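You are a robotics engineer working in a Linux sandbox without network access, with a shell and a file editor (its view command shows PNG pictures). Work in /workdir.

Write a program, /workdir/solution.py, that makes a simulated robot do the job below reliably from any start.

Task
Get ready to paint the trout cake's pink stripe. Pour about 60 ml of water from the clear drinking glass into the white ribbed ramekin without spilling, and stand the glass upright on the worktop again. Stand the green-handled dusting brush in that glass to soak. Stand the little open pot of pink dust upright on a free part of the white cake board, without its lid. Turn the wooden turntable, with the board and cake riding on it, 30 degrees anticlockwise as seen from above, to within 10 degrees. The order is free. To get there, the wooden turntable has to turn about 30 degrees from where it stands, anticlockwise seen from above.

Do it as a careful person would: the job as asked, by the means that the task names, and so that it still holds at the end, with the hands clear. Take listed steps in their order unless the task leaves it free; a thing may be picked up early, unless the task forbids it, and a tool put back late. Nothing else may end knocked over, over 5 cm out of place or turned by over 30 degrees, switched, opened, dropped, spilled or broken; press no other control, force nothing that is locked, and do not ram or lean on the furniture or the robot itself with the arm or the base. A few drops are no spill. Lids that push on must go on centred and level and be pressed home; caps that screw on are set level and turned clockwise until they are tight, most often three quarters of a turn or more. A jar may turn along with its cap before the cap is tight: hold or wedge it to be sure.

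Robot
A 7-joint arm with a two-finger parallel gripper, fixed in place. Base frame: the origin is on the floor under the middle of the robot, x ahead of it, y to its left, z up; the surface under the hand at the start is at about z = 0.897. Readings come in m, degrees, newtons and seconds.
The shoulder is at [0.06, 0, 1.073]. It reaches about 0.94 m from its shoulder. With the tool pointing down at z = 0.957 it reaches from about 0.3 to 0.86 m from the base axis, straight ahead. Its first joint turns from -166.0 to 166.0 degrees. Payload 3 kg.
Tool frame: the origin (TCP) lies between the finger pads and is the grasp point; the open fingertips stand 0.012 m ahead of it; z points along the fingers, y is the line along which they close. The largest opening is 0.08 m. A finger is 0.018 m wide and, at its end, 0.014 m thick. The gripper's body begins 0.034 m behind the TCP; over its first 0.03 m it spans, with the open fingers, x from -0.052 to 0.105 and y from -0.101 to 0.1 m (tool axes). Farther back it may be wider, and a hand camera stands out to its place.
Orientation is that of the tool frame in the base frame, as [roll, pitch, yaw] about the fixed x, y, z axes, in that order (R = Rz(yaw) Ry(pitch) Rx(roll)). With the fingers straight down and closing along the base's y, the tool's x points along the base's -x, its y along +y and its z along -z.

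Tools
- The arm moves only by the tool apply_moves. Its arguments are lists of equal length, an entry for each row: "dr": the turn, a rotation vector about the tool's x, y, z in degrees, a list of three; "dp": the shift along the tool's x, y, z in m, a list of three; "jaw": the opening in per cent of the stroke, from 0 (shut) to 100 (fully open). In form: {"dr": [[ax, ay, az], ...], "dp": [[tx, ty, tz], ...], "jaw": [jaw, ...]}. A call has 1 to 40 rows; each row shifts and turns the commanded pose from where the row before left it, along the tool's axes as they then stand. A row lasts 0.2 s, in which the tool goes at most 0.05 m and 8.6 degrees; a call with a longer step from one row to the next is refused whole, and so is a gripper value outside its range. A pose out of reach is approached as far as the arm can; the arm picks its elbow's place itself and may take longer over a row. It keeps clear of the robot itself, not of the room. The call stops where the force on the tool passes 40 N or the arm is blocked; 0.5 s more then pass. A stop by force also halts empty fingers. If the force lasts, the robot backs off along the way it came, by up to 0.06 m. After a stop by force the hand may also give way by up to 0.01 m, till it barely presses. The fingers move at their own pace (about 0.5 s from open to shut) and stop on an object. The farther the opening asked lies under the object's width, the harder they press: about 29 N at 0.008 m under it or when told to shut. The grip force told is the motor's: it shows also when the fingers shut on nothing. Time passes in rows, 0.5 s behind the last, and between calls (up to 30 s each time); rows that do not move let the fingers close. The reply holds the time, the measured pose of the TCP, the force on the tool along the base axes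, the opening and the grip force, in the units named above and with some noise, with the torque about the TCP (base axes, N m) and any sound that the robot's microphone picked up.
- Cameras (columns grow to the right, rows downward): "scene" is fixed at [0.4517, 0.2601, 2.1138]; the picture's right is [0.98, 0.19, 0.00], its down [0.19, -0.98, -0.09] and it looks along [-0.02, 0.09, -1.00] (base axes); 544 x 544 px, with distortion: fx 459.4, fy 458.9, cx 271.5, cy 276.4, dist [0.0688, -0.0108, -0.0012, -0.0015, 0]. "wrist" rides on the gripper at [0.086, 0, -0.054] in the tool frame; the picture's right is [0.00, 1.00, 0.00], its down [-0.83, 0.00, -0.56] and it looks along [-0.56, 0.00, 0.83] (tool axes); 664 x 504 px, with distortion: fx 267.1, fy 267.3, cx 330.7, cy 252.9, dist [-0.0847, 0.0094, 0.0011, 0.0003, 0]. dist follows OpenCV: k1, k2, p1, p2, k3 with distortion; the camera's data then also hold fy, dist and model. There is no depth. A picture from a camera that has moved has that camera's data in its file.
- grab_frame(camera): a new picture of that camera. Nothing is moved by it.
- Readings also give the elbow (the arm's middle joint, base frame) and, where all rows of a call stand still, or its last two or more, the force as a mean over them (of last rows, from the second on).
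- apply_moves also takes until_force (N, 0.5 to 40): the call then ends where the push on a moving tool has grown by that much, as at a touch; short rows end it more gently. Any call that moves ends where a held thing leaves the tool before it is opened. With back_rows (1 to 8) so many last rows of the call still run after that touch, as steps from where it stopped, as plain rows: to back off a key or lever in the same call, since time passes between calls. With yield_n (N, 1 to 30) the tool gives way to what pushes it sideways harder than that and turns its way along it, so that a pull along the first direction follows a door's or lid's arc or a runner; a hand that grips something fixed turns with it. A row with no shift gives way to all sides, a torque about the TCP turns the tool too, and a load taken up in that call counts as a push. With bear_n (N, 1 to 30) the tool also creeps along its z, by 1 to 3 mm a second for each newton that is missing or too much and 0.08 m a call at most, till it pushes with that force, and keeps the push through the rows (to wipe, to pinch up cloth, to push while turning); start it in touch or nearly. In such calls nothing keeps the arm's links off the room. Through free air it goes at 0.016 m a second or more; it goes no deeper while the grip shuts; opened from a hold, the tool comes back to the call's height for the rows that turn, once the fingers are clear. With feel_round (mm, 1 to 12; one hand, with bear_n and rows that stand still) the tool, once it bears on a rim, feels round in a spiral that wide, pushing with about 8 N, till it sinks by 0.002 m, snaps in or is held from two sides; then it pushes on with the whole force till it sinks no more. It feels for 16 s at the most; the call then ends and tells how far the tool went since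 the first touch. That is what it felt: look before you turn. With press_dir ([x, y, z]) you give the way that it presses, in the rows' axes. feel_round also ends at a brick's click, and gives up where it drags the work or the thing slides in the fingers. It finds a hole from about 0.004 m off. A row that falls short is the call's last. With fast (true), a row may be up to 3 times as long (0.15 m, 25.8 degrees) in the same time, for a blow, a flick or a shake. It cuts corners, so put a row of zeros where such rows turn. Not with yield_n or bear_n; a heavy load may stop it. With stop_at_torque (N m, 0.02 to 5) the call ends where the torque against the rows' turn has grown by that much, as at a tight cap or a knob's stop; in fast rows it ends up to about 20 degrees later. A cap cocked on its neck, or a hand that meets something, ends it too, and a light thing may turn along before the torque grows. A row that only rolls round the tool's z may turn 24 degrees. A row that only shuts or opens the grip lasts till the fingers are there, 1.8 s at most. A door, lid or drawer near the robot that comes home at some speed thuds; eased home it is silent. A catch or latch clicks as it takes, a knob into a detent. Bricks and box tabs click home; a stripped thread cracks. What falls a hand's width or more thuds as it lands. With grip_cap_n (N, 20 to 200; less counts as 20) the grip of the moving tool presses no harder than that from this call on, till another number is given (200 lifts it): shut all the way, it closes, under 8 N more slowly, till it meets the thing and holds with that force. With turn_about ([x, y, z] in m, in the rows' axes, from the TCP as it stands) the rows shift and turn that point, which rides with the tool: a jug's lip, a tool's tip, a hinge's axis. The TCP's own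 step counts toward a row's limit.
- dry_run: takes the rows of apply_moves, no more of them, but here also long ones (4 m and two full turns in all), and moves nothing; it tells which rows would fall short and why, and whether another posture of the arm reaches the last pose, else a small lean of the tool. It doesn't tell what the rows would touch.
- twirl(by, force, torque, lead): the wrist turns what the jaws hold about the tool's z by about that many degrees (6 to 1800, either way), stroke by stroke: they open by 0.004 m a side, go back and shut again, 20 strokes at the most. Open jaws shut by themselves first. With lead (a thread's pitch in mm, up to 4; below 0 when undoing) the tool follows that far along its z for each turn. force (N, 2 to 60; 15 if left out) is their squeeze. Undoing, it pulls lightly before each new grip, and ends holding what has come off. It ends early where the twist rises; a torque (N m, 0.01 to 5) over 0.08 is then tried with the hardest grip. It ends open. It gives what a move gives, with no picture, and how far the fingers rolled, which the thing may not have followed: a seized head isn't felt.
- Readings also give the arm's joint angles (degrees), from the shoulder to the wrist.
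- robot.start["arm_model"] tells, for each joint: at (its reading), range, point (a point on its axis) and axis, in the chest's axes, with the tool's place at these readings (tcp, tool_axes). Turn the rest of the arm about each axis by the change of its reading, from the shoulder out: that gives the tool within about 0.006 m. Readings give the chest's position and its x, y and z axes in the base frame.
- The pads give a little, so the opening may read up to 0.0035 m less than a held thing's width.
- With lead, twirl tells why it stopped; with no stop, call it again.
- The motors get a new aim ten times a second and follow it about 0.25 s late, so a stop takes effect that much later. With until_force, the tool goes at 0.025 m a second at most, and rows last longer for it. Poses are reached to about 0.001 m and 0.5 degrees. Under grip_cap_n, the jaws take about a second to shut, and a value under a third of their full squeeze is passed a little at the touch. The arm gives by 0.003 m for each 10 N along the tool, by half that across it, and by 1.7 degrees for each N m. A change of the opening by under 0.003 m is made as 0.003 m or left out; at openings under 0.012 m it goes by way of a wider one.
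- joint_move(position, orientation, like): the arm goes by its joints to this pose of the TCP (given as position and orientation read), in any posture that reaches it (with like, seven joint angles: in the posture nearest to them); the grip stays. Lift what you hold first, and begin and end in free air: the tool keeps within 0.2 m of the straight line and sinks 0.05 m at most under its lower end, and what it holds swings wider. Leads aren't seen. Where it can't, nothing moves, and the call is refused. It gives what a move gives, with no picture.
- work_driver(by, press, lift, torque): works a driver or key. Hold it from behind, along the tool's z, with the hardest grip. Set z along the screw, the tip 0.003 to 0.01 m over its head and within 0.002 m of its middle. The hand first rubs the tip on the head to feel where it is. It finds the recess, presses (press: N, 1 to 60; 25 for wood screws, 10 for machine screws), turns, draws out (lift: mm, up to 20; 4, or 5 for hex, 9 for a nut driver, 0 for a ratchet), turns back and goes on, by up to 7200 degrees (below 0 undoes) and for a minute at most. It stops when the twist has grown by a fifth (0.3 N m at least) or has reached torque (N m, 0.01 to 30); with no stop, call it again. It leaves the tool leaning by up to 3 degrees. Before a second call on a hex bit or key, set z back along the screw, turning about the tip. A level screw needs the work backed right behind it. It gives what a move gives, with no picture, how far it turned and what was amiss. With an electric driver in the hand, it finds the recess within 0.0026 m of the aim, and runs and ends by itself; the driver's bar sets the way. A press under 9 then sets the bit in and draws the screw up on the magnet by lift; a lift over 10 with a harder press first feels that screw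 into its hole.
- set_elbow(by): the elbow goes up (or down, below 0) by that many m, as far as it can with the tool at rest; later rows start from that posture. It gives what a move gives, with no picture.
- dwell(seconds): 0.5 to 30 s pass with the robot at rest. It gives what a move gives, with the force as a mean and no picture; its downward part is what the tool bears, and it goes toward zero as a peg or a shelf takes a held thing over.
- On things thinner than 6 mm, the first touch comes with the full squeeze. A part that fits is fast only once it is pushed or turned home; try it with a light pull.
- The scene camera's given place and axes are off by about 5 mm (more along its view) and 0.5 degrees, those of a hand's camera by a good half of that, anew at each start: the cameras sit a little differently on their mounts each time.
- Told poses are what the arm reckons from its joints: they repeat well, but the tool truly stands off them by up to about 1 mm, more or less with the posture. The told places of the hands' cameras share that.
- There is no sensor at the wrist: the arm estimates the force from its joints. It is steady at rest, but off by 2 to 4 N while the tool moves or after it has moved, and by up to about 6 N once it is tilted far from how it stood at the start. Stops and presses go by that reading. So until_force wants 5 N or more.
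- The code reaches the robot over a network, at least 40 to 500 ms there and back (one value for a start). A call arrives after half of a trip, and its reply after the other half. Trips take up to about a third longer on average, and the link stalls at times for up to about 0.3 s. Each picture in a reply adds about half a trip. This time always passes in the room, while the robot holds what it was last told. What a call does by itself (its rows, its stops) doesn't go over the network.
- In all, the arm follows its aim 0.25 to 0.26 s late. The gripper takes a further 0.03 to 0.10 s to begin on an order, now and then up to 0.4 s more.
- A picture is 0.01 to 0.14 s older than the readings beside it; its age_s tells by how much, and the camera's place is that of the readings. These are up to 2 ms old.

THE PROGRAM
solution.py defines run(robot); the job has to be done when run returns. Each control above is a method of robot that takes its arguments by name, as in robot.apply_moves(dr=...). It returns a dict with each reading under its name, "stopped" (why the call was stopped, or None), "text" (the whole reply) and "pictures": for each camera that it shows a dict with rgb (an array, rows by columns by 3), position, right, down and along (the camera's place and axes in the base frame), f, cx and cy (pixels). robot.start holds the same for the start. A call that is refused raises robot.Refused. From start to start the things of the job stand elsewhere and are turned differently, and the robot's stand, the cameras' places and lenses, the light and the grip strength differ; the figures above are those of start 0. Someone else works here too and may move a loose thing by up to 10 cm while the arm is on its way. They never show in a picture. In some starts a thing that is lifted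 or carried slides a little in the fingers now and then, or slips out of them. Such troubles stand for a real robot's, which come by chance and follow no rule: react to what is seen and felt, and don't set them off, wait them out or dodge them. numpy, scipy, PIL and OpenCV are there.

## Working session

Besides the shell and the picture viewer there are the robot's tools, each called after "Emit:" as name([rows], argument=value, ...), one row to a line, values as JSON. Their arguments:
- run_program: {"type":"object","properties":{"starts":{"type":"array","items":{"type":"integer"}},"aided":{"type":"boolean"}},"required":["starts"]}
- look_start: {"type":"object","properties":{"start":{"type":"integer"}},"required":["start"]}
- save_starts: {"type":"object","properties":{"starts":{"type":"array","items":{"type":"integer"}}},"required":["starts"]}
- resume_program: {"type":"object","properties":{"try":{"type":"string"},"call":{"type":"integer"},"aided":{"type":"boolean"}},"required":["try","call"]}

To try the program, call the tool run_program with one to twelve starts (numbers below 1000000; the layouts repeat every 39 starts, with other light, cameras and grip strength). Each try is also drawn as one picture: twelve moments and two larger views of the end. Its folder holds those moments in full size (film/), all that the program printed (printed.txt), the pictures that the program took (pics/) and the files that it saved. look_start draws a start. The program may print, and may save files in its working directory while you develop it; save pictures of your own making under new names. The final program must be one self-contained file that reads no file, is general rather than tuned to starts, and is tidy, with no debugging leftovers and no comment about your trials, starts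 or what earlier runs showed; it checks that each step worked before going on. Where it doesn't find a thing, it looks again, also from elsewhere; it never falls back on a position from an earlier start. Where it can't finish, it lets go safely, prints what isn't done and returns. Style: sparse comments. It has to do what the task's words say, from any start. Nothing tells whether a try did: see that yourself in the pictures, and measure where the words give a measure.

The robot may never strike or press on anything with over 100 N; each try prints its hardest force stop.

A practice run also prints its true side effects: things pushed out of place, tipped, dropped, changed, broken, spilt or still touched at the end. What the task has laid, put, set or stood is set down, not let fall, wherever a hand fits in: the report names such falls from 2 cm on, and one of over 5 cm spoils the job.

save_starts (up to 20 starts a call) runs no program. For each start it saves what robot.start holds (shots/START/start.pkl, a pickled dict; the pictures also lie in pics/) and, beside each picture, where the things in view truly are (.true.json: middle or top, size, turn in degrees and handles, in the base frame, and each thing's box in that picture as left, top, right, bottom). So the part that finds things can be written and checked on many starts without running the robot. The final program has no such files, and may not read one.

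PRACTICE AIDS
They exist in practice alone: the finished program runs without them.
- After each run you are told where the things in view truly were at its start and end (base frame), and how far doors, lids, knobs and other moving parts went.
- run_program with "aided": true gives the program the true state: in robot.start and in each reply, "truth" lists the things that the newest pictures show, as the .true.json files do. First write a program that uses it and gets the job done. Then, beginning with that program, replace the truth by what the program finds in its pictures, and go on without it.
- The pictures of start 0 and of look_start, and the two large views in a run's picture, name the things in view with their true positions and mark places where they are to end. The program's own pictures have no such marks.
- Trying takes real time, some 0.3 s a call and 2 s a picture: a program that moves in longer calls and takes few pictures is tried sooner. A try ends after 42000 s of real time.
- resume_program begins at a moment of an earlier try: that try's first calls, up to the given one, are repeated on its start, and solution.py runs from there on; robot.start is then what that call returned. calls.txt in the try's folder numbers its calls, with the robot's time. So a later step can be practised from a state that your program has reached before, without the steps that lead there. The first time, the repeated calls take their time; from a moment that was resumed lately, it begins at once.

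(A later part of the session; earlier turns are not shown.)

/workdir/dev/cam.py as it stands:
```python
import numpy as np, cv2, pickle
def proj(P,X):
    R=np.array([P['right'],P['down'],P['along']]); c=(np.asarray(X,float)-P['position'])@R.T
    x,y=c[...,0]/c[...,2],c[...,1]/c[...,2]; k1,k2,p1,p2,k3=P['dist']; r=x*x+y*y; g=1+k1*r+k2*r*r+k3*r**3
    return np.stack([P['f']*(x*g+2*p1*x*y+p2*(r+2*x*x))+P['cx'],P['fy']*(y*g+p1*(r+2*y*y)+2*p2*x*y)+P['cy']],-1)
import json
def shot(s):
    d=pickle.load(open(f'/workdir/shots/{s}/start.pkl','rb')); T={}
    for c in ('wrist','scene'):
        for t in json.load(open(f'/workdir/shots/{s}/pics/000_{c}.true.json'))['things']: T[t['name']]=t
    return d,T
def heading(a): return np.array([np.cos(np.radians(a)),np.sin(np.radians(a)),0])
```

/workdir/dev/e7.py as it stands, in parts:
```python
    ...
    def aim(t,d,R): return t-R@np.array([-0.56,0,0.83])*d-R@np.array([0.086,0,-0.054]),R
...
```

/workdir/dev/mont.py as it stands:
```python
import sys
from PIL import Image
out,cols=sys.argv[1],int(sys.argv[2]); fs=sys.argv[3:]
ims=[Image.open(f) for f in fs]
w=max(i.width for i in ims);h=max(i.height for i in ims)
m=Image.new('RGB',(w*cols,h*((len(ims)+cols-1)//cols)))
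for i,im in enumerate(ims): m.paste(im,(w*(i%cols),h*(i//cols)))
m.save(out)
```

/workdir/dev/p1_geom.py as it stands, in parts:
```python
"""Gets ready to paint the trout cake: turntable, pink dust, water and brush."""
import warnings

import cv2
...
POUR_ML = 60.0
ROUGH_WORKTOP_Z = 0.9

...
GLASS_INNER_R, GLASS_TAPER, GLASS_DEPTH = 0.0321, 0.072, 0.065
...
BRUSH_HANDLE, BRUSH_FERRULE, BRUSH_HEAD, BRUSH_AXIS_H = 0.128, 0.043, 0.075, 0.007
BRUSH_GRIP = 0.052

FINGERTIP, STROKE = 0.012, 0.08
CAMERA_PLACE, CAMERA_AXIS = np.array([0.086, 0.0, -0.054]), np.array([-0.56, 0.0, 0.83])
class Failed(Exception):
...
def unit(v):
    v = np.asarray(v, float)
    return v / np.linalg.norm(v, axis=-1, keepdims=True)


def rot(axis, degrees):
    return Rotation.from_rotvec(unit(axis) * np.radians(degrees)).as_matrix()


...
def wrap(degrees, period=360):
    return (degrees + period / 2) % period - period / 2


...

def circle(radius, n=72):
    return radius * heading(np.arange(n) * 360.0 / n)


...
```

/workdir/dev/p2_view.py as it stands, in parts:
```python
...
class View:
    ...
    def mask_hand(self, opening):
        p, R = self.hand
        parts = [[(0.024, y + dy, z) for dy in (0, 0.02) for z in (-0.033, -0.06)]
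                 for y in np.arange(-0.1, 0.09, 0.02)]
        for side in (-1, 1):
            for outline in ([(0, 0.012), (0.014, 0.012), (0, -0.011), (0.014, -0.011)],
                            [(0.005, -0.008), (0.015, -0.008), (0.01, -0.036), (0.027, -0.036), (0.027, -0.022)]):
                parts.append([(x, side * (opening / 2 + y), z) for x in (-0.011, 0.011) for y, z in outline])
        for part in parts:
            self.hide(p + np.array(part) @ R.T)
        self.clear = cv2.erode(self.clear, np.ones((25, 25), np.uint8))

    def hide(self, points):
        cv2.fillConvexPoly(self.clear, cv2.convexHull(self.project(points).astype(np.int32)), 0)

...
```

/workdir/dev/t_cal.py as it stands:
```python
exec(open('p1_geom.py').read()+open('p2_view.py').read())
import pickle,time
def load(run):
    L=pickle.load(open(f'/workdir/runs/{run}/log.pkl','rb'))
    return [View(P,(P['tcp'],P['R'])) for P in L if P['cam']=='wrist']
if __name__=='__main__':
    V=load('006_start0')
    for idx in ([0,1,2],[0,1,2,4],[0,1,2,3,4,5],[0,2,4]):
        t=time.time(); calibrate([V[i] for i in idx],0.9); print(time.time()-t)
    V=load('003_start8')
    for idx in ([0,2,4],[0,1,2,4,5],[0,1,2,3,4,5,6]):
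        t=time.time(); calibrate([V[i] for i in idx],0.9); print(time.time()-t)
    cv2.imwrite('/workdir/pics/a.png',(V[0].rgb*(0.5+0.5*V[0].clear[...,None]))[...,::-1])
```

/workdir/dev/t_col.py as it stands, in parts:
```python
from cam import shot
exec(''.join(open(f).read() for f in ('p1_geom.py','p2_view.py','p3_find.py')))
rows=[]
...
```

View /workdir/start0/pics/000_scene.png

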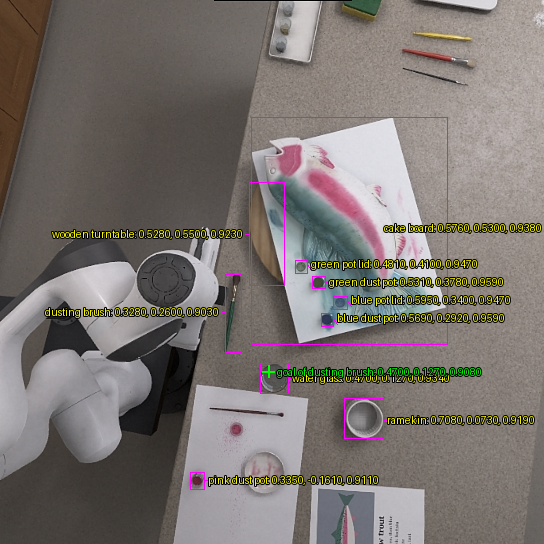

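```bash
cd /workdir/dev; python3 - <<'E'
from cam import *
import json
d,T=shot(0)
for k,v in T.items(): print(k,json.dumps({a:b for a,b in v.items() if a not in('name','box')}))
print(d.keys()); print(d['arm_model'])
print()
for s in range(39):
    d,T=shot(s)
    o=np.array(T['wooden turntable']['pivot']); yaw=T['cake board']['yaw']-112
    R=np.array([[np.cos(np.radians(yaw)),-np.sin(np.radians(yaw))],[np.sin(np.radians(yaw)),np.cos(np.radians(yaw))]])
    f=lambda p:'(%5.2f,%5.2f)'%tuple((np.array(p[:2])-o[:2])@R)
    rr=lambda p:'%.2f/%4.0f'%(np.hypot(p[0]-.06,p[1]),np.degrees(np.arctan2(p[1],p[0]-.06)))
    print('%2d'%s,'sh',f([0.06,0]),'T',rr(o),*[n[0]+f(T[m]['centre'])+rr(T[m]['centre']) if m in T else n+' -' for n,m in (('G','water glass'),('R','ramekin'),('P','pink dust pot'),('B','dusting brush'))], '%.0f'%(T['dusting brush']['yaw']-yaw) if 'dusting brush' in T else '')
E
```

```text
water glass {"centre": [0.47, 0.127, 0.934], "size": [0.068, 0.066, 0.075], "yaw": -100.0, "tilt": 0, "foot_top_z": [0.896, 0.972]}
ramekin {"centre": [0.708, 0.073, 0.919], "size": [0.09, 0.088, 0.046], "yaw": 86.0, "tilt": 0, "foot_top_z": [0.896, 0.942]}
dusting brush {"centre": [0.328, 0.26, 0.903], "size": [0.021, 0.02, 0.205], "yaw": 3.0, "tilt": 92, "foot_top_z": [0.889, 0.917]}
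pink dust pot {"centre": [0.335, -0.161, 0.911], "size": [0.029, 0.029, 0.028], "yaw": 155.0, "tilt": 0, "foot_top_z": [0.897, 0.925]}
cake board {"centre": [0.576, 0.53, 0.938], "size": [0.508, 0.378, 0.012], "yaw": 116.0, "tilt": 0, "foot_top_z": [0.932, 0.944]}
wooden turntable {"centre": [0.528, 0.55, 0.923], "handles": [[0.336, 0.628, 0.923]], "moves": "turns", "axis": [0.0, 0.0, 1.0], "pivot": [0.528, 0.55, 0.914], "now": -0.0, "shut_open": [0.0, 360.0]}
green pot lid {"centre": [0.481, 0.41, 0.947], "size": [0.034, 0.034, 0.005], "yaw": 111.0, "tilt": 180, "foot_top_z": [0.944, 0.95]}
green dust pot {"centre": [0.531, 0.378, 0.959], "size": [0.029, 0.029, 0.028], "yaw": 32.0, "tilt": 0, "foot_top_z": [0.944, 0.973]}
blue dust pot {"centre": [0.569, 0.292, 0.959], "size": [0.029, 0.029, 0.028], "yaw": 58.0, "tilt": 0, "foot_top_z": [0.944, 0.973]}
blue pot lid {"centre": [0.595, 0.34, 0.947], "size": [0.034, 0.034, 0.005], "yaw": 111.0, "tilt": 180, "foot_top_z": [0.944, 0.95]}
dict_keys(['stopped', 'text', 'time', 'position', 'orientation', 'wrist_force', 'torque', 'grip_width', 'gripper_force', 'joint angles', 'elbow', 'chest position', 'chest axes', 'pictures', 'arm_model'])
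{'at': [43.03, -31.87, 4.88, 121.67, 2.56, 90.12, 47.01], 'range': [[-164.0, 164.0], [-99.0, 99.0], [-164.0, 164.0], [6.0, 174.0], [-164.0, 164.0], [-33.0, 179.0], [-209.0, 119.0]], 'point': [[0.06, 0.0, 0.0], [0.06, 0.0, 0.0], [-0.062, -0.1138, 0.2684], [-0.0157, -0.0611, 0.3118], [0.2425, 0.223, 0.3949], [0.2425, 0.223, 0.3949], [0.3023, 0.2875, 0.2879]], 'axis': [[0.0, 0.0, 1.0], [-0.6824, 0.731, 0.0], [-0.3859, -0.3603, 0.8493], [-0.7327, 0.6791, -0.0449], [0.6797, 0.7335, 0.0019], [-0.7335, 0.6797, -0.0003], [0.0, -0.0004, -1.0]], 'slides': [False, False, False, False, False, False, False], 'tcp': [0.3023, 0.2875, 0.1879], 'tool_axes': [[-1.0, -0.0029, 0.0], [-0.0029, 1.0, -0.0004], [0.0, -0.0004, -1.0]]}

 0 sh (-0.51,-0.52) T 0.72/  50 G(-0.09,-0.42)0.43/  17 R( 0.15,-0.49)0.65/   6 P(-0.24,-0.70)0.32/ -30 B(-0.22,-0.28)0.37/  44 -1
 1 sh (-0.56,-0.45) T 0.72/  44 G(-0.22,-0.41)0.34/  12 R( 0.10,-0.40)0.67/   9 P(-0.00,-0.77)0.64/ -24 B(-0.22,-0.28)0.39/  32 0
 2 sh (-0.61,-0.10) T 0.62/  18 G(-0.22,-0.41)0.49/ -29 R( 0.13,-0.48)0.83/ -18 P(-0.06,-0.79)0.88/ -43 B(-0.22,-0.28)0.43/ -15 0
 3 sh (-0.67,-0.14) T 0.68/  55 G(-0.22,-0.41)0.52/  12 R(-0.06,-0.42)0.67/  18 P(-0.11,-0.74)0.82/  -4 B(-0.22,-0.28)0.47/  26 0
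 4 sh (-0.62,-0.26) T 0.67/  64 G(-0.22,-0.41)0.43/  21 R( 0.12,-0.54)0.79/  20 P(-0.26,-0.59)0.49/  -1 B(-0.22,-0.28)0.41/  39 0
 5 sh (-0.64,-0.11) T 0.65/  53 G(-0.22,-0.41)0.51/   8 R( 0.05,-0.41)0.75/  20 P(-0.18,-0.73)0.77/ -11 B(-0.22,-0.28)0.45/  22 0
 6 sh (-0.68,-0.07) T 0.68/  48 G(-0.12,-0.38)0.64/  13 R( 0.14,-0.43)0.89/  18 P(-0.20,-0.74)0.82/ -13 B(-0.22,-0.28)0.51/  17 0
 7 sh (-0.67,-0.08) T 0.68/   8 G(-0.11,-0.39)0.65/ -27 R( 0.12,-0.44)0.87/ -22 P(-0.19,-0.81)0.88/ -55 B(-0.21,-0.28)0.50/ -22 0
 8 sh (-0.60,-0.09) T 0.61/  62 G(-0.07,-0.39)0.61/  24 R( 0.15,-0.47)0.84/  27 P(-0.23,-0.79)0.79/  -8 B(-0.22,-0.28)0.43/  28 0
 9 sh (-0.65,-0.08) T 0.65/  50 G(-0.22,-0.41)0.54/   5 R(-0.06,-0.42)0.68/  13 P(-0.21,-0.78)0.82/ -15 B(-0.22,-0.28)0.47/  18 0
10 sh (-0.63,-0.07) T 0.63/  49 G(-0.15,-0.40)0.58/   8 R( 0.11,-0.55)0.89/  10 P(-0.20,-0.65)0.72/ -11 B(-0.22,-0.28)0.46/  16 0
11 sh (-0.63,-0.17) T 0.65/  66 G(-0.22,-0.41)0.48/  21 R(-0.04,-0.41)0.64/  28 P(-0.10,-0.75)0.79/   4 B(-0.22,-0.28)0.43/  36 0
12 sh (-0.61,-0.14) T 0.62/  60 G(-0.22,-0.41)0.47/  12 R( 0.15,-0.51)0.84/  21 P(-0.27,-0.82)0.76/ -17 B(-0.22,-0.28)0.41/  27 0
13 sh (-0.66,-0.12) T 0.67/  59 G(-0.22,-0.41)0.53/  16 R( 0.11,-0.49)0.85/  23 P(-0.23,-0.65)0.68/  -2 B(-0.22,-0.28)0.47/  29 0
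14 sh (-0.58,-0.35) T 0.68/  38 G(-0.22,-0.41)0.37/  -2 R(-0.06,-0.42)0.53/   0 P(-0.03,-0.83)0.73/ -34 B(-0.22,-0.28)0.37/  19 0
15 sh (-0.66,-0.14) T 0.67/  63 G(-0.16,-0.40)0.56/  23 R( 0.10,-0.55)0.86/  22 P(-0.05,-0.78)0.88/   4 B(-0.22,-0.28)0.46/  34 0
16 sh (-0.64,-0.12) T 0.65/  65 G(-0.22,-0.41)0.51/  20 R( 0.07,-0.41)0.77/  32 P(-0.16,-0.82)0.85/  -2 B(-0.22,-0.28)0.45/  34 0
17 sh (-0.59,-0.22) T 0.63/  65 G(-0.13,-0.40)0.49/  24 R( 0.10,-0.56)0.77/  19 P(-0.24,-0.61)0.52/  -3 B(-0.22,-0.28)0.38/  36 0
18 sh (-0.65,-0.14) T 0.66/  64 G(-0.22,-0.41)0.50/  19 R( 0.12,-0.48)0.84/  28 P(-0.18,-0.72)0.75/   0 B(-0.22,-0.28)0.45/  34 0
19 sh (-0.64,-0.13) T 0.65/  57 G(-0.22,-0.41)0.50/  12 R( 0.12,-0.44)0.82/  23 P(-0.22,-0.78)0.78/ -11 B(-0.21,-0.28)0.45/  27 0
20 sh (-0.60,-0.03) T 0.60/  13 G(-0.22,-0.41)0.53/ -35 R(-0.03,-0.40)0.68/ -23 P(-0.24,-0.57)0.65/ -46 B(-0.22,-0.28)0.45/ -23 0
21 sh (-0.61,-0.15) T 0.63/  56 G(-0.22,-0.41)0.47/   9 R(-0.02,-0.41)0.65/  19 P(-0.05,-0.77)0.84/  -5 B(-0.22,-0.28)0.41/  24 0
22 sh (-0.58,-0.21) T 0.61/  67 G(-0.23,-0.41)0.40/  18 R( 0.10,-0.43)0.72/  29 P(-0.11,-0.86)0.80/  -7 B(-0.22,-0.28)0.36/  36 -1
23 sh (-0.60,-0.07) T 0.60/  15 G(-0.22,-0.41)0.51/ -33 R( 0.07,-0.41)0.75/ -18 P(-0.27,-0.60)0.63/ -50 B(-0.22,-0.28)0.43/ -20 0
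24 sh (-0.61,-0.04) T 0.61/   4 G(-0.22,-0.41)0.53/ -44 R( 0.09,-0.52)0.84/ -34 P(-0.26,-0.60)0.65/ -58 B(-0.22,-0.28)0.46/ -31 0
25 sh (-0.55,-0.13) T 0.57/  55 G(-0.22,-0.41)0.44/   1 R(-0.10,-0.39)0.52/  12 P(-0.21,-0.87)0.82/ -23 B(-0.22,-0.28)0.37/  18 0
26 sh (-0.56,-0.36) T 0.66/  37 G(-0.12,-0.38)0.44/   1 R( 0.13,-0.54)0.70/ -10 P(-0.03,-0.83)0.71/ -38 B(-0.22,-0.28)0.35/  18 0
27 sh (-0.63,-0.00) T 0.63/ -38 G(-0.00,-0.40)0.74/ -70 R( 0.12,-0.52)0.91/ -72 P(-0.22,-0.63)0.75/ -95 B(-0.22,-0.28)0.50/ -72 0
28 sh (-0.66,-0.06) T 0.66/  60 G(-0.22,-0.41)0.55/  16 R(-0.06,-0.42)0.69/  24 P(-0.23,-0.82)0.87/  -6 B(-0.22,-0.28)0.49/  28 -1
29 sh (-0.61,-0.14) T 0.63/  67 G(-0.10,-0.41)0.58/  26 R( 0.14,-0.41)0.80/  34 P(-0.18,-0.87)0.85/  -5 B(-0.22,-0.28)0.42/  35 0
30 sh (-0.70,-0.12) T 0.72/  62 G(-0.22,-0.41)0.56/  21 R(-0.06,-0.42)0.71/  27 P(-0.08,-0.57)0.77/  16 B(-0.22,-0.28)0.51/  34 0
31 sh (-0.64,-0.05) T 0.64/  11 G(-0.15,-0.40)0.59/ -29 R( 0.10,-0.44)0.83/ -21 P(-0.16,-0.65)0.76/ -45 B(-0.22,-0.28)0.47/ -22 0
32 sh (-0.69,-0.14) T 0.70/  58 G(-0.05,-0.40)0.68/  25 R( 0.13,-0.43)0.87/  27 P(-0.09,-0.77)0.87/   0 B(-0.22,-0.28)0.49/  30 0
33 sh (-0.60,-0.17) T 0.62/  65 G(-0.22,-0.41)0.45/  16 R( 0.08,-0.41)0.72/  30 P(-0.04,-0.81)0.85/   0 B(-0.22,-0.28)0.40/  33 0
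34 sh (-0.57,-0.22) T 0.61/  64 G(-0.23,-0.41)0.39/  14 R( 0.03,-0.40)0.62/  26 P(-0.08,-0.82)0.77/  -8 B(-0.22,-0.28)0.35/  34 -1
35 sh (-0.62,-0.23) T 0.66/  65 G(-0.22,-0.41)0.43/  21 R( 0.05,-0.41)0.69/  30 P(-0.01,-0.80)0.83/   2 B(-0.22,-0.28)0.40/  39 -1
36 sh (-0.60,-0.25) T 0.65/  69 G(-0.15,-0.39)0.47/  29 R(-0.00,-0.42)0.62/  31 P(-0.08,-0.85)0.80/  -3 B(-0.22,-0.28)0.39/  42 0
37 sh (-0.48,-0.57) T 0.75/  58 G( 0.01,-0.41)0.52/  26 R( 0.13,-0.57)0.62/   9 P(-0.21,-0.87)0.41/ -39 B(-0.22,-0.28)0.39/  56 0
38 sh (-0.46,-0.58) T 0.74/  49 G(-0.22,-0.41)0.29/  34 R(-0.03,-0.40)0.47/  21 P(-0.12,-0.79)0.40/ -34 B(-0.22,-0.28)0.39/  49 0
```

```bash
cd /workdir; python3 dev/mont.py pics/m.png 3 shots/{3,7,14,21,25,33}/pics/000_scene.png; cat dev/e6.py; cat dev/t_kin.py
```

```text
def run(robot):
    a=A(robot); a.jaw=0
    zt=0.8965
    g=np.array([0.47,0.127,zt+0.0755]); k=np.array([0.708,0.073,zt+0.046])
    az=np.degrees(np.arctan2(g[1],g[0]-0.06))
    R=tool(az,35)
    tcp=g-Z*0.016-heading(az)*0.002
    azk=np.degrees(np.arctan2(k[1],k[0]-0.06))
    chi=azk-70
    def pose(th,extra=0):
        d=heading(chi)
        G=rot(np.cross(Z,d),th)@rot(Z,chi+PHI-az)
        lip0=g+heading(az-PHI)*0.034
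        s=np.interp(th,[40,62],S)
        w=np.radians(th+4)
        h=min(0.0755*np.cos(w)+0.007,(s+0.045)/np.tan(w)+0.007/np.sin(w))
        lip=k+d*s+Z*(h+extra)
        return lip+G@(tcp-lip0),G@R
    look=(k+Z*0.12-heading(azk)*0.1,tool(azk,35))
    a.path([look],v=0.015,w=3); a.grip(0,2); a.pic()
    a.path([pose(0,0.01),pose(10),pose(20)],v=0.015,w=3)
    ths=list(np.linspace(20,END,int((END-20)/RATE*5)+1))[1:]+[END]*HOLD+[END-4,END-11,END-19,END-27,END-34,END-39,END-42]
    a.path([pose(t) for t in ths],w=8.5); a.grip(0,10)
    a.path([pose(10),pose(0,0.01),look],v=0.015,w=3); a.grip(0,2); a.pic()
    a.save()
exec(open('p1_geom.py').read()+open('p4_kin.py').read())
import pickle,re
for run,s in (('012_start5',5),('005_start0',0)):
    K=Kinematics(pickle.load(open(f'/workdir/shots/{s}/start.pkl','rb')))
    txt=open(f'/workdir/runs/{run}/printed.txt').read()
    prev=None
    for m in re.finditer(r'(jm )?err mm \[[^\]]*\] (?:deg \S+ )?\[([^\]]*)\]',txt):
        q=np.array(m.group(2).split(),float)
        def sw(q):
            p,R,P,A=K.forward(q[None]); S,E,W=P[0,1],P[0,3],P[0,4]; n=unit(W-S); e=E-S-n*((E-S)@n); u=unit(Z-n*n[2]); return np.degrees(np.arctan2(np.cross(u,e)@n,u@e)),E,W
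        p,R,_,_=K.forward(q[None]); pred=''
        if prev is not None and not m.group(1):
            x=prev.copy()
            for i in range(400):
                p1,R1,P,A=K.forward(x[None]); e=np.r_[p[0]-p1[0],Rotation.from_matrix(R[0]@R1[0].T).as_rotvec()]
                J=np.vstack([np.cross(A[0],p1[0]-P[0]).T,A[0].T]); x=x+np.degrees(np.linalg.pinv(J)@e*0.03)
            pred='minnorm %5.1f %s'%(sw(x)[0],x.round())
        print(m.group(1) or '   ','sw %5.1f'%sw(q)[0],q.round(),sw(q)[2].round(2),pred)
        prev=q
```

View /workdir/pics/m.png

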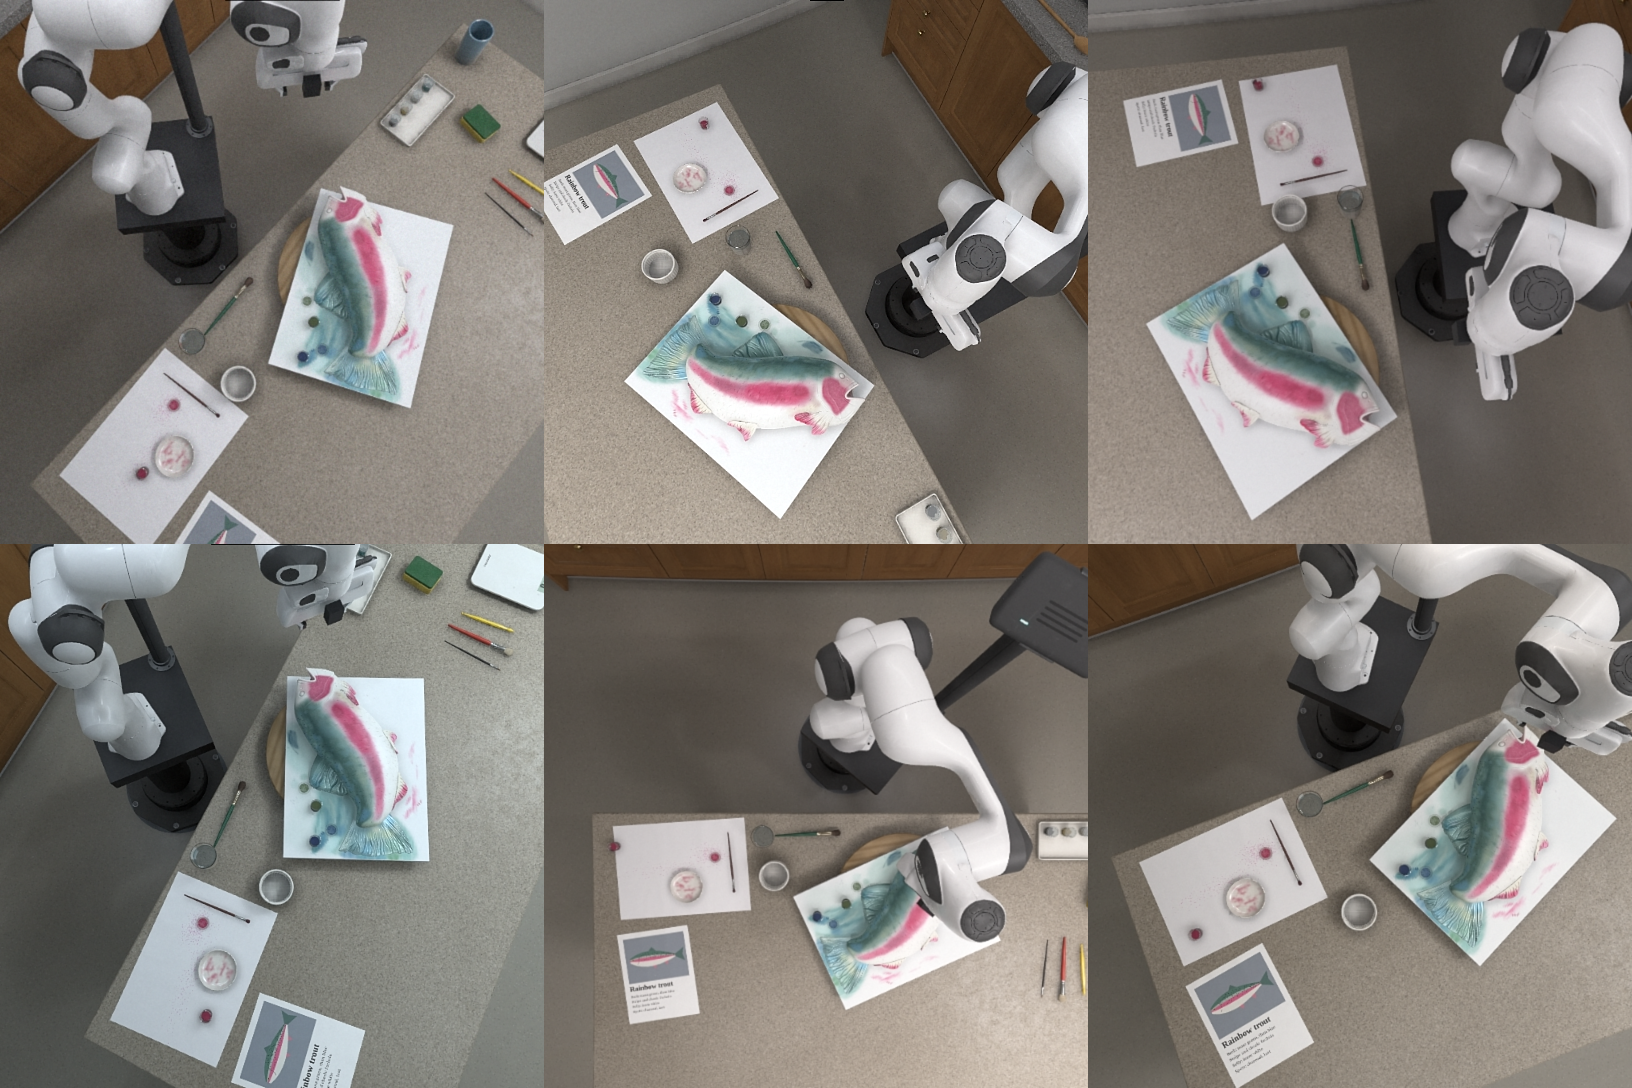

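```bash
cd /workdir/dev; python3 - <<'E'
from cam import *
o=[]
for s in range(39):
    d,T=shot(s)
    b=np.array(T['dusting brush']['centre']); w=heading(T['dusting brush']['yaw']+90); g=np.array(T['water glass']['centre'])
    v=g-b; o.append((round(float(v@w),3),round(float(v@np.cross([0,0,1],w)),3)))
print(o)
E
cat t_m2.py; ls /workdir/runs/012_start5 /workdir/runs/012_start5/pics /workdir/runs/005_start0/pics; cat /workdir/runs/012_start5/pics/$(ls /workdir/runs/012_start5/pics | grep json | sed -n 3p); nproc; free -g
```

```text
[(-0.14, -0.135), (-0.131, 0.003), (-0.132, 0.005), (-0.131, 0.003), (-0.131, 0.003), (-0.132, 0.004), (-0.096, -0.095), (-0.109, -0.109), (-0.114, -0.144), (-0.132, 0.004), (-0.126, -0.066), (-0.132, 0.004), (-0.131, 0.005), (-0.132, 0.004), (-0.132, 0.003), (-0.124, -0.057), (-0.132, 0.004), (-0.118, -0.083), (-0.132, 0.005), (-0.131, 0.004), (-0.132, 0.005), (-0.132, 0.004), (-0.132, 0.002), (-0.132, 0.003), (-0.132, 0.003), (-0.132, 0.003), (-0.107, -0.098), (-0.123, -0.211), (-0.131, 0.002), (-0.136, -0.122), (-0.131, 0.004), (-0.117, -0.063), (-0.116, -0.162), (-0.132, 0.004), (-0.131, 0.003), (-0.132, 0.003), (-0.111, -0.065), (-0.134, -0.229), (-0.131, 0.004)]
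from t_cal import *
exec(open('p3_find.py').read())
def DBG(*a): print(*a)
np.set_printoptions(precision=4,suppress=True,linewidth=200)
L=pickle.load(open('/workdir/runs/012_start5/log.pkl','rb'))
for P in L[8:]: print(P['name'],[(t['centre'],t['tilt'],t['yaw']) for t in P['truth'] if t['name']=='water glass'])
V=load('012_start5')
m,z=calibrate(V[:4],0.9)
for v in V: v.correct(m)
neck,way=find_brush(V[8:10],[0.48,0.17],0.1,z)
ac=np.cross(Z,way)
for i in (9,10):
    out=[]
    for s in (0.002,0.01,0.02,0.03,0.04,0.05,0.06,0.08,0.1,0.12):
        w=np.arange(-0.01,0.01,0.0001); col,_=V[i].sample((neck-way*s+w[:,None]*ac)[None]); t=tint(col[0],'g','r'); out.append(np.ptp(w[t>0.12])/2*1000 if (t>0.12).any() else 0)
    print(np.round(out,2))
print(find_pot(V[:6],[0.8,-0.1],0.15,z))
g=find_glass(V[1:4],[0.56,0.07],0.15,z); water_depth(V[1:4],g)
L=pickle.load(open('/workdir/runs/006_start0/log.pkl','rb'))
V=[View(P,(P['tcp'],P['R']),0.066 if P['name'] in('full','after') else 0.08) for P in L]
m,z=calibrate(V[:5],0.9)
R0=V[6].hand[1]; c=R0.T@(np.array([0.4702,0.1274,0.9722])-V[6].hand[0]); a=R0.T@Z
for v in V[6:11]:
    v.correct(m); p,R=v.hand; fit_held_glass(v,p+R@c,R@a)
/workdir/runs/005_start0/pics:
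000_scene.json
000_scene.png
000_wrist.json
000_wrist.png
003_wrist.json
003_wrist.png
005_wrist.json
005_wrist.png
007_wrist.json
007_wrist.png
011_wrist.json
011_wrist.png
014_wrist.json
014_wrist.png
017_wrist.json
017_wrist.png
019_wrist.json
019_wrist.png
022_wrist.json
022_wrist.png
024_wrist.json
024_wrist.png
026_wrist.json
026_wrist.png
028_scene.json
028_scene.png
031_wrist.json
031_wrist.png
033_wrist.json
033_wrist.png
038_wrist.json
038_wrist.png
041_wrist.json
041_wrist.png
043_wrist.json
043_wrist.png

/workdir/runs/012_start5:
calls.txt
film
film.png
log.pkl
pics
printed.txt
solution.py

/workdir/runs/012_start5/pics:
000_scene.json
000_scene.png
000_wrist.json
000_wrist.png
003_wrist.json
003_wrist.png
007_wrist.json
007_wrist.png
011_wrist.json
011_wrist.png
014_wrist.json
014_wrist.png
018_wrist.json
018_wrist.png
022_wrist.json
022_wrist.png
025_wrist.json
025_wrist.png
030_wrist.json
030_wrist.png
038_wrist.json
038_wrist.png
043_wrist.json
043_wrist.png
049_wrist.json
049_wrist.png
054_wrist.json
054_wrist.png
058_wrist.json
058_wrist.png
063_wrist.json
063_wrist.png
068_wrist.json
068_wrist.png
071_wrist.json
071_wrist.png
075_wrist.json
075_wrist.png
076_scene.json
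076_scene.png
{"position": [0.3072, 0.3285, 1.3192], "right": [-0.7993, 0.6009, 0.0006], "down": [0.568, 0.7551, 0.3276], "along": [0.1964, 0.2622, -0.9448], "f": 267.1, "cx": 330.7, "cy": 252.9, "fy": 267.3, "dist": [-0.0847, 0.0094, 0.0011, 0.0003, 0], "model": "radial", "age_s": 0.033}2
               total        used        free      shared  buff/cache   available
Mem:               3           0           3           0           0           3
Swap:              0           0           0
```

```bash
cd /workdir; python3 - <<'E'
import pickle,numpy as np,cv2
L=pickle.load(open('runs/012_start5/log.pkl','rb'))
print([(i,P['name']) for i,P in enumerate(L)])
M=pickle.load(open('runs/006_start0/log.pkl','rb'))
print([(i,P['name'],P['cam']) for i,P in enumerate(M)])
ims=[L[0]['rgb'],L[9]['rgb'],L[12]['rgb'],M[3]['rgb'],M[5]['rgb'],M[7]['rgb']]
ims=[cv2.resize(np.array(i),(664,504)) for i in ims]
cv2.imwrite('pics/m.png',np.vstack([np.hstack(ims[:3]),np.hstack(ims[3:])])[...,::-1])
E
```

```text
[(0, 'board'), (1, 'cal'), (2, 'cal'), (3, 'cal'), (4, 'pot'), (5, 'pot'), (6, 'pot'), (7, 'potheld'), (8, 'brush'), (9, 'brush'), (10, 'brush'), (11, 'held'), (12, 'held'), (13, 'in'), (14, 'out'), (15, 'out'), (16, 'out'), (17, None)]
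[(0, 'cal', 'wrist'), (1, 'cal', 'wrist'), (2, 'cal', 'wrist'), (3, 'cal', 'wrist'), (4, 'cal', 'wrist'), (5, 'cal', 'wrist'), (6, 'open', 'wrist'), (7, 'full', 'wrist'), (8, 'full', 'wrist'), (9, 'after', 'wrist'), (10, 'after', 'wrist'), (11, 'end', 'wrist'), (12, 'end', 'wrist')]
```

View /workdir/pics/m.png

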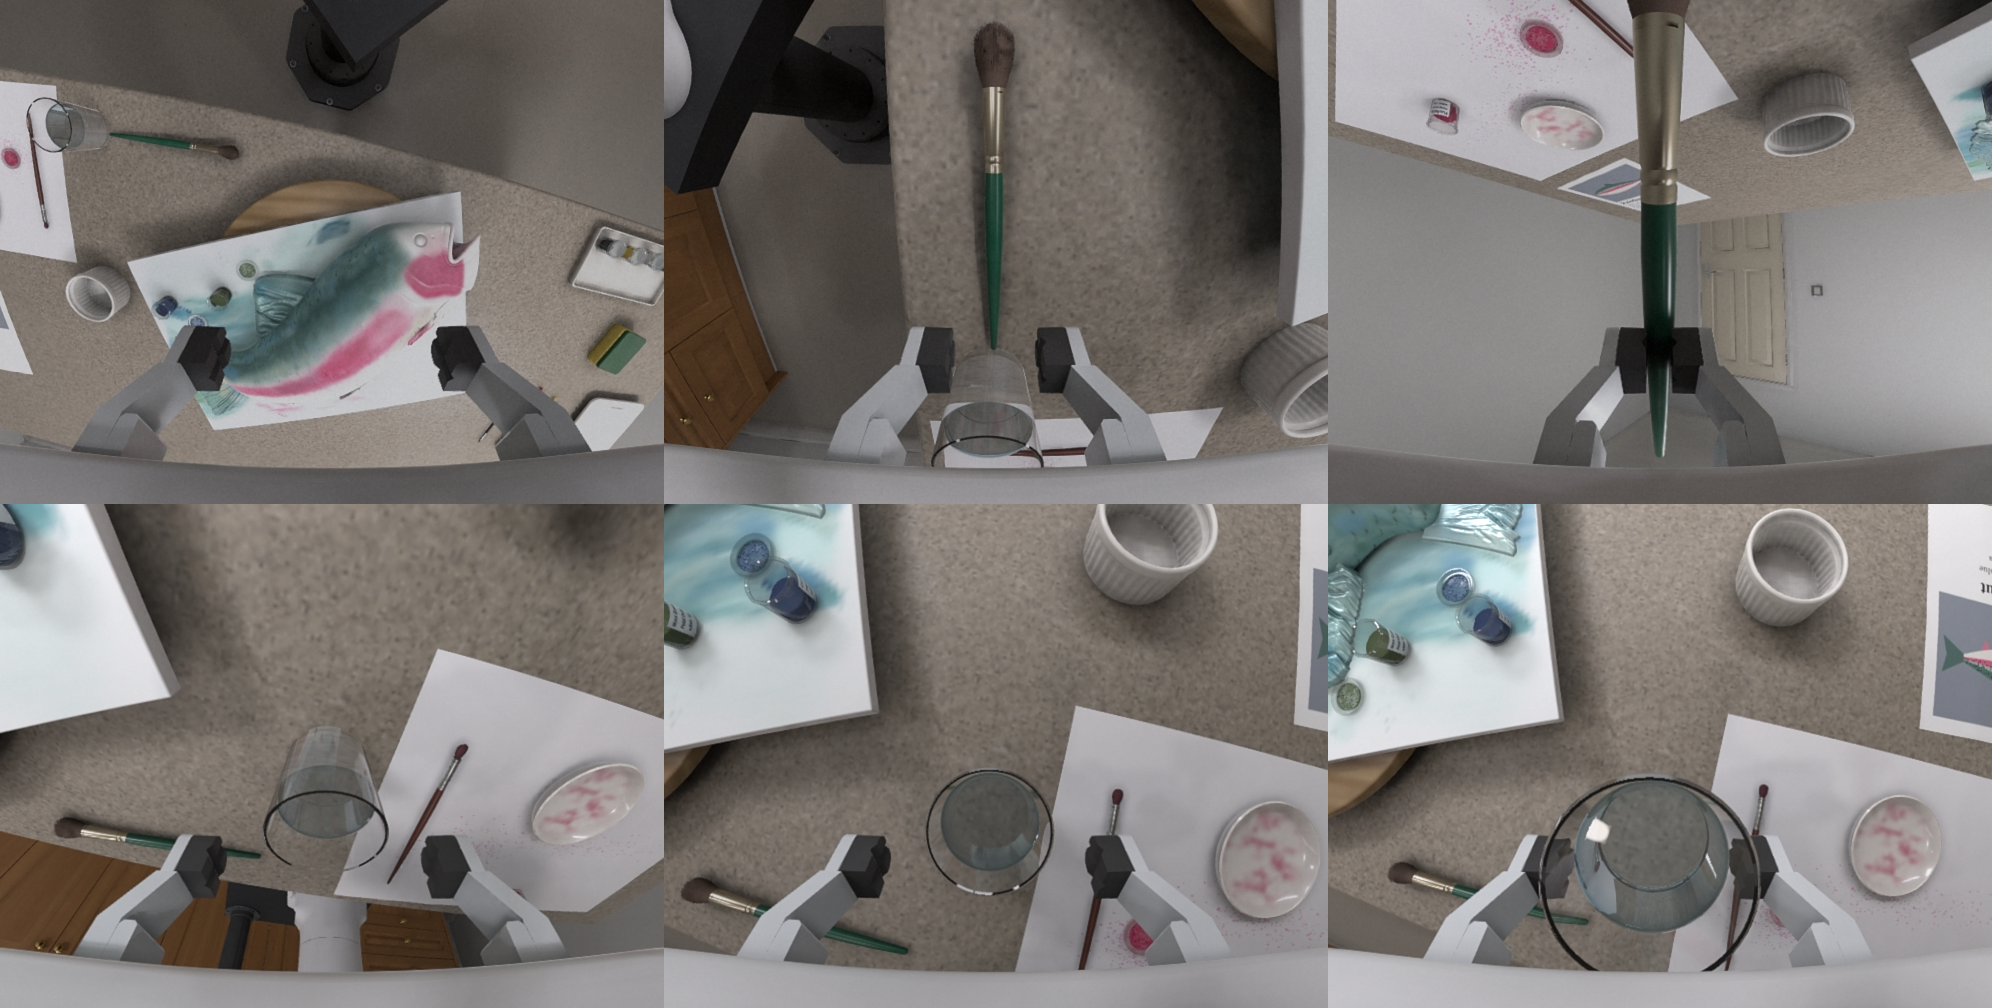

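```bash
cd /workdir/dev; python3 - <<'E'
import re
s=open('p1_geom.py').read()
s=s.replace('''    return Rotation.from_rotvec(unit(axis) * np.radians(degrees)).as_matrix()
''','''    return cv2.Rodrigues(unit(axis) * np.radians(degrees))[0]
''')
s=s.replace('''def circle(radius''','''def frame(position, axes=np.eye(3)):
    pose = np.eye(4)
    pose[:3, :3], pose[:3, 3] = axes, position
    return pose


def place(pose, points):
    return np.asarray(points) @ pose[:3, :3].T + pose[:3, 3]


def relative(pose, points):
    return (np.asarray(points) - pose[:3, 3]) @ pose[:3, :3]


def shifted(pose, offset):
    return frame(pose[:3, 3] + offset, pose[:3, :3])


def backed(pose, distance):
    return shifted(pose, -distance * pose[:3, 2])


def carried(pose, point, goal, turn):
    """The pose after a turn about a point that rides with it and goes to a goal."""
    return frame(goal + turn @ (pose[:3, 3] - point), turn @ pose[:3, :3])


def aimed(point, distance, axes):
    return frame(point - axes @ (CAMERA_PLACE + distance * CAMERA_AXIS), axes)


def circle(radius''')
s=s.replace("BRUSH_GRIP = 0.052\n","")
s=s.replace("import warnings\n","import itertools\nimport warnings\nfrom collections import namedtuple\n")
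s=s.replace('''FINGERTIP, STROKE''','''POT_GRIP_H, BRUSH_GRIP_FROM_NECK, WOOD_GRIP_R, TRAVEL_H = 0.019, 0.04, 0.185, 0.26

FINGERTIP, STROKE''')
open('p1_geom.py','w').write(s)
s=open('p2_view.py').read()
s=s.replace("        p, R = self.hand\n","").replace("self.hide(p + np.array(part) @ R.T)","self.hide(place(self.hand, part))")
s=re.sub(r'    print\("DBG calib".*\n','    DBG("calib", len(misses), len(heights), np.median(np.abs(misses)), mount[:3] * 1000, np.degrees(mount[3:]), z)\n',s)
open('p2_view.py','w').write(s)
E
cat > p4_kin.py <<'E'
# ---------------------------------------------------------------- the arm

class Kinematics:
    """The arm's model; every method works on a batch of postures."""

    def __init__(self, start):
        model = start["arm_model"]
        chest, axes = np.array(start["chest position"]), np.array(start["chest axes"])
        self.zero = np.array(model["at"])
        self.low, self.high = np.array(model["range"], float).T
        self.low[3] = STRAIGHT_ELBOW
        self.points = chest + np.array(model["point"]) @ axes
        self.axes = unit(np.array(model["axis"]) @ axes)
        self.tcp = chest + np.array(model["tcp"]) @ axes
        self.tool = Rotation.from_matrix((np.array(model["tool_axes"]) @ axes).T).as_matrix()
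        self.shoulder = self.points[1]

    def forward(self, q):
        R, shift = np.tile(np.eye(3), (len(q), 1, 1)), np.zeros((len(q), 3))
        points, axes = [], []
        for point, axis, angle in zip(self.points, self.axes, np.radians(q - self.zero).T):
            points.append(R @ point + shift)
            axes.append(R @ axis)
            R = R @ Rotation.from_rotvec(angle[:, None] * axis).as_matrix()
            shift = points[-1] - R @ point
        return R @ self.tcp + shift, R @ self.tool, np.stack(points, 1), np.stack(axes, 1)

    def advance(self, q, goals):
        """One short step with the least joint motion toward the goals, and which postures were there already."""
        p, R, points, axes = self.forward(q)
        shift = goals[:, :3, 3] - p
        turn = Rotation.from_matrix(goals[:, :3, :3] @ R.transpose(0, 2, 1)).as_rotvec()
        size = np.maximum(np.linalg.norm(shift, axis=1) / 0.03, np.linalg.norm(turn, axis=1) / 0.2)
        error = np.hstack([shift, turn]) / np.maximum(size, 1)[:, None]
        effects = np.concatenate([np.cross(axes, p[:, None] - points), axes], 2)
        weights = np.linalg.solve(effects.transpose(0, 2, 1) @ effects + 1e-4 * np.eye(6), error[..., None])
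        step = np.degrees(effects @ weights)[..., 0]
        step /= np.maximum(np.abs(step).max(1, keepdims=True) / 15, 1)
        return np.clip(q + step, self.low, self.high), size < 0.05

    def solve(self, goals, swivel):
        """Postures for the goals with the elbow up and about that far to one side."""
        outward = np.degrees(np.arctan2(*(goals[:, :2, 3] - self.shoulder[:2]).T[::-1]))
        camera = np.degrees(np.arctan2(goals[:, 1, 0], goals[:, 0, 0]))
        q = np.tile([0.0, 0.0, 0.0, 120.0, 0.0, 60.0, 0.0], (len(goals), 1))
        middle = (self.low[6] + self.high[6]) / 2
        q[:, 0], q[:, 2], q[:, 6] = outward - swivel, swivel, middle + wrap(outward + 180 - camera - middle)
        going = np.arange(len(q))
        for _ in range(25):
            if len(going):
                q[going], there = self.advance(q[going], goals[going])
                going = going[~there]
        return q


class Arm:
    def __init__(self, robot):
        self.robot = robot
        self.model = Kinematics(robot.start)
        self.read(robot.start)
        self.aim, self.opening = self.pose, min(self.width, STROKE)

    def read(self, reply):
        self.pose = frame(reply["position"], Rotation.from_euler("xyz", reply["orientation"], degrees=True).as_matrix())
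        self.posture = np.array(reply["joint angles"], float)
        self.width = reply["grip_width"]
        return reply["stopped"]

    def rows(self, poses, speed, spin):
        shifts, turns, last = [], [], self.aim
        for pose in poses:
            shift = relative(last, pose[:3, 3])
            turn = Rotation.from_matrix(last[:3, :3].T @ pose[:3, :3]).as_rotvec()
            seconds = max(np.linalg.norm(shift) / speed, np.degrees(np.linalg.norm(turn)) / spin)
            count = max(1, int(np.ceil(seconds / ROW_SECONDS)))
            for i in range(count):
                shifts.append(Rotation.from_rotvec(-turn * i / count).apply(shift / count).tolist())
                turns.append(np.degrees(turn / count).tolist())
            last = pose
        return shifts, turns

    def send(self, poses, speed, spin, **options):
        """Goes straight from pose to pose; returns why it stopped on the way, if it did."""
        shifts, turns = self.rows(poses, speed, spin)
        jaws = [float(100 * self.opening / STROKE)] * len(shifts)
        for i in range(0, len(shifts), 40):
            part = slice(i, i + 40)
            stopped = self.read(self.robot.apply_moves(dp=shifts[part], dr=turns[part], jaw=jaws[part], **options))
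            if stopped:
                self.aim = self.pose
                return stopped
        self.aim = self.pose if "bear_n" in options else poses[-1]
        turn = Rotation.from_matrix(self.aim[:3, :3].T @ self.pose[:3, :3]).magnitude()
        if np.linalg.norm(relative(self.aim, self.pose[:3, 3])) > 0.006 or turn > np.radians(3):
            self.aim = self.pose
            raise Failed("the arm fell short")
        return None

    def move(self, *poses, speed=0.2, spin=40.0, **options):
        stopped = self.send(poses, speed, spin, **options)
        if stopped:
            raise Failed(f"the arm was stopped ({stopped})")

    def feel(self, pose, speed=0.01, force=5.0):
        """Goes gently toward a pose; tells whether it touched something."""
        return bool(self.send([pose], speed, 20.0, until_force=force))

    def grip(self, opening, **options):
        self.opening = opening
        self.send([self.aim] * 4, 1.0, 1.0, **options)

    def wait(self, seconds):
        self.read(self.robot.dwell(seconds=seconds))

    def swing(self, pose, posture):
        """Goes by the joints through free air."""
        legs = int(np.abs(posture - self.posture)[:4].max() // 70) + 1
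        postures = np.linspace(self.posture, posture, legs + 1)[1:]
        poses = [frame(p, R) for p, R in zip(*self.model.forward(postures)[:2])][:-1] + [pose]
        for goal, like in zip(poses, postures):
            with warnings.catch_warnings():
                warnings.simplefilter("ignore")
                angles = Rotation.from_matrix(goal[:3, :3]).as_euler("xyz", degrees=True)
            stopped = self.read(self.robot.joint_move(position=goal[:3, 3].tolist(), orientation=angles.tolist(),
                                                      like=like.tolist()))
            self.aim = self.pose if stopped else goal
            if stopped:
                raise Failed(f"the arm was stopped ({stopped})")


# ---------------------------------------------------------------- planning

# poses: named lists of tool poses, in their order; load: points of the fingers and what they hold, in tool axes.
Route = namedtuple("Route", "poses load cost")

# Points on the hand in tool axes, each with the room that the hand takes up around it.
HAND = np.array([(x, y, -0.034, 0) for x in (-0.021, 0.021) for y in np.linspace(-0.104, 0.104, 9)]
                + [(x, y, -0.105, 0) for x in (-0.031, 0.031) for y in (-0.104, -0.06, 0.06, 0.104)]
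                + [(-0.053, y, z, 0) for y in (-0.017, 0.017) for z in (-0.042, -0.083)]
                + [(x, y, -0.12, 0) for x, y, _ in circle(0.085, 8)]
                + [(0.094, 0, -0.067, 0.024), (0, 0, -0.21, 0.05), (0, 0, -0.27, 0.05)])


def finger_points(opening):
    return np.array([(x, side * (opening / 2 + y), z) for side in (-1, 1)
                     for x, y, z in ((-0.012, 0.014, 0), (0.012, 0.014, 0), (0, 0.027, -0.025))])


def rate_routes(model, routes, postures, room):
    """The cost of following each route from its posture; infinite where the arm can't or would touch something."""
    goals = np.array([sum(route.poses.values(), []) for route in routes])
    points = np.array([np.vstack([HAND[:, :3], route.load]) for route in routes])
    padding = np.concatenate([[0.08], HAND[:, 3], np.zeros(points.shape[1] - len(HAND))])
    q = np.array(postures)
    cost = np.array([route.cost for route in routes], float)
    gaps, slack = np.ones((len(q), len(padding))), np.full(q.shape, 90.0)
    for goal in goals.transpose(1, 0, 2, 3):
        going = np.flatnonzero(np.isfinite(cost))
        for _ in range(45):
            if not len(going):
                break
            moved, there = model.advance(q[going], goal[going])
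            cost[going] += np.abs(moved - q[going]).sum(1) / 1500
            q[going] = moved
            p, R, joints, _ = model.forward(moved)
            world = np.concatenate([joints[:, 4:5], points[going] @ R.transpose(0, 2, 1) + p[:, None]], 1)
            gaps[going] = np.minimum(gaps[going], room(world, len(HAND) + 1) - padding)
            slack[going] = np.minimum(slack[going], np.minimum(moved - model.low, model.high - moved))
            blocked = (gaps[going].min(1) < 0.002) | (slack[going].min(1) < 2)
            cost[going[blocked]] = np.inf
            going = going[~there & ~blocked]
        cost[going] = np.inf
    DBG("rate", None, gaps, slack)
    return cost + np.linalg.norm(np.exp(-np.maximum(gaps, 0) / 0.008), axis=1) * 3 + np.exp(-slack / 8).sum(1) * 3


def retained_ml(tilt):
    """The water left in the glass after a brisk pour to this tilt."""
    depths = np.linspace(0, GLASS_DEPTH, 130)
    radii = GLASS_INNER_R - GLASS_TAPER * depths
    edge = GLASS_INNER_R - (depths + POUR_HEAD / np.cos(np.radians(tilt))) / np.tan(np.radians(tilt))
    half = np.arccos(np.clip(edge / radii, -1, 1))
    return 1e6 * GLASS_DEPTH * np.mean(radii ** 2 * (half - np.sin(half) * np.cos(half)))


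def tilt_to_retain(ml):
    return brentq(lambda tilt: retained_ml(tilt) - np.clip(ml, retained_ml(85), retained_ml(8)), 7, 86)


def standing_ml(depth):
    top, bottom = GLASS_INNER_R - GLASS_TAPER * depth, GLASS_INNER_R - GLASS_TAPER * GLASS_DEPTH
    return 1e6 * np.pi * (GLASS_DEPTH - depth) * (top ** 2 + top * bottom + bottom ** 2) / 3


E
sed -i 's/^FINGERTIP, STROKE = 0.012, 0.08/FINGERTIP, STROKE, ROW_SECONDS, STRAIGHT_ELBOW = 0.012, 0.08, 0.2, 33.0/; s/^ROUGH_WORKTOP_Z = 0.9/ROUGH_WORKTOP_Z = 0.9\nPOUR_HEAD = 0.0025  # how high the water still stands over the lip when a pour ends/' p1_geom.py
python3 - <<'E'
exec(open('/workdir/dev/p1_geom.py').read()+open('/workdir/dev/p4_kin.py').read())
print(standing_ml(0.0237),[(t,round(109-retained_ml(t))) for t in (35,38,40,45,55,62,68)], tilt_to_retain(109), tilt_to_retain(49), tilt_to_retain(140),tilt_to_retain(80))
E
```

```text
108.51324825164954 [(35, -13), (38, -6), (40, -1), (45, 12), (55, 42), (62, 62), (68, 77)] 40.59901101232961 61.102913791482734 26.474186525127983 50.75915004746573
```

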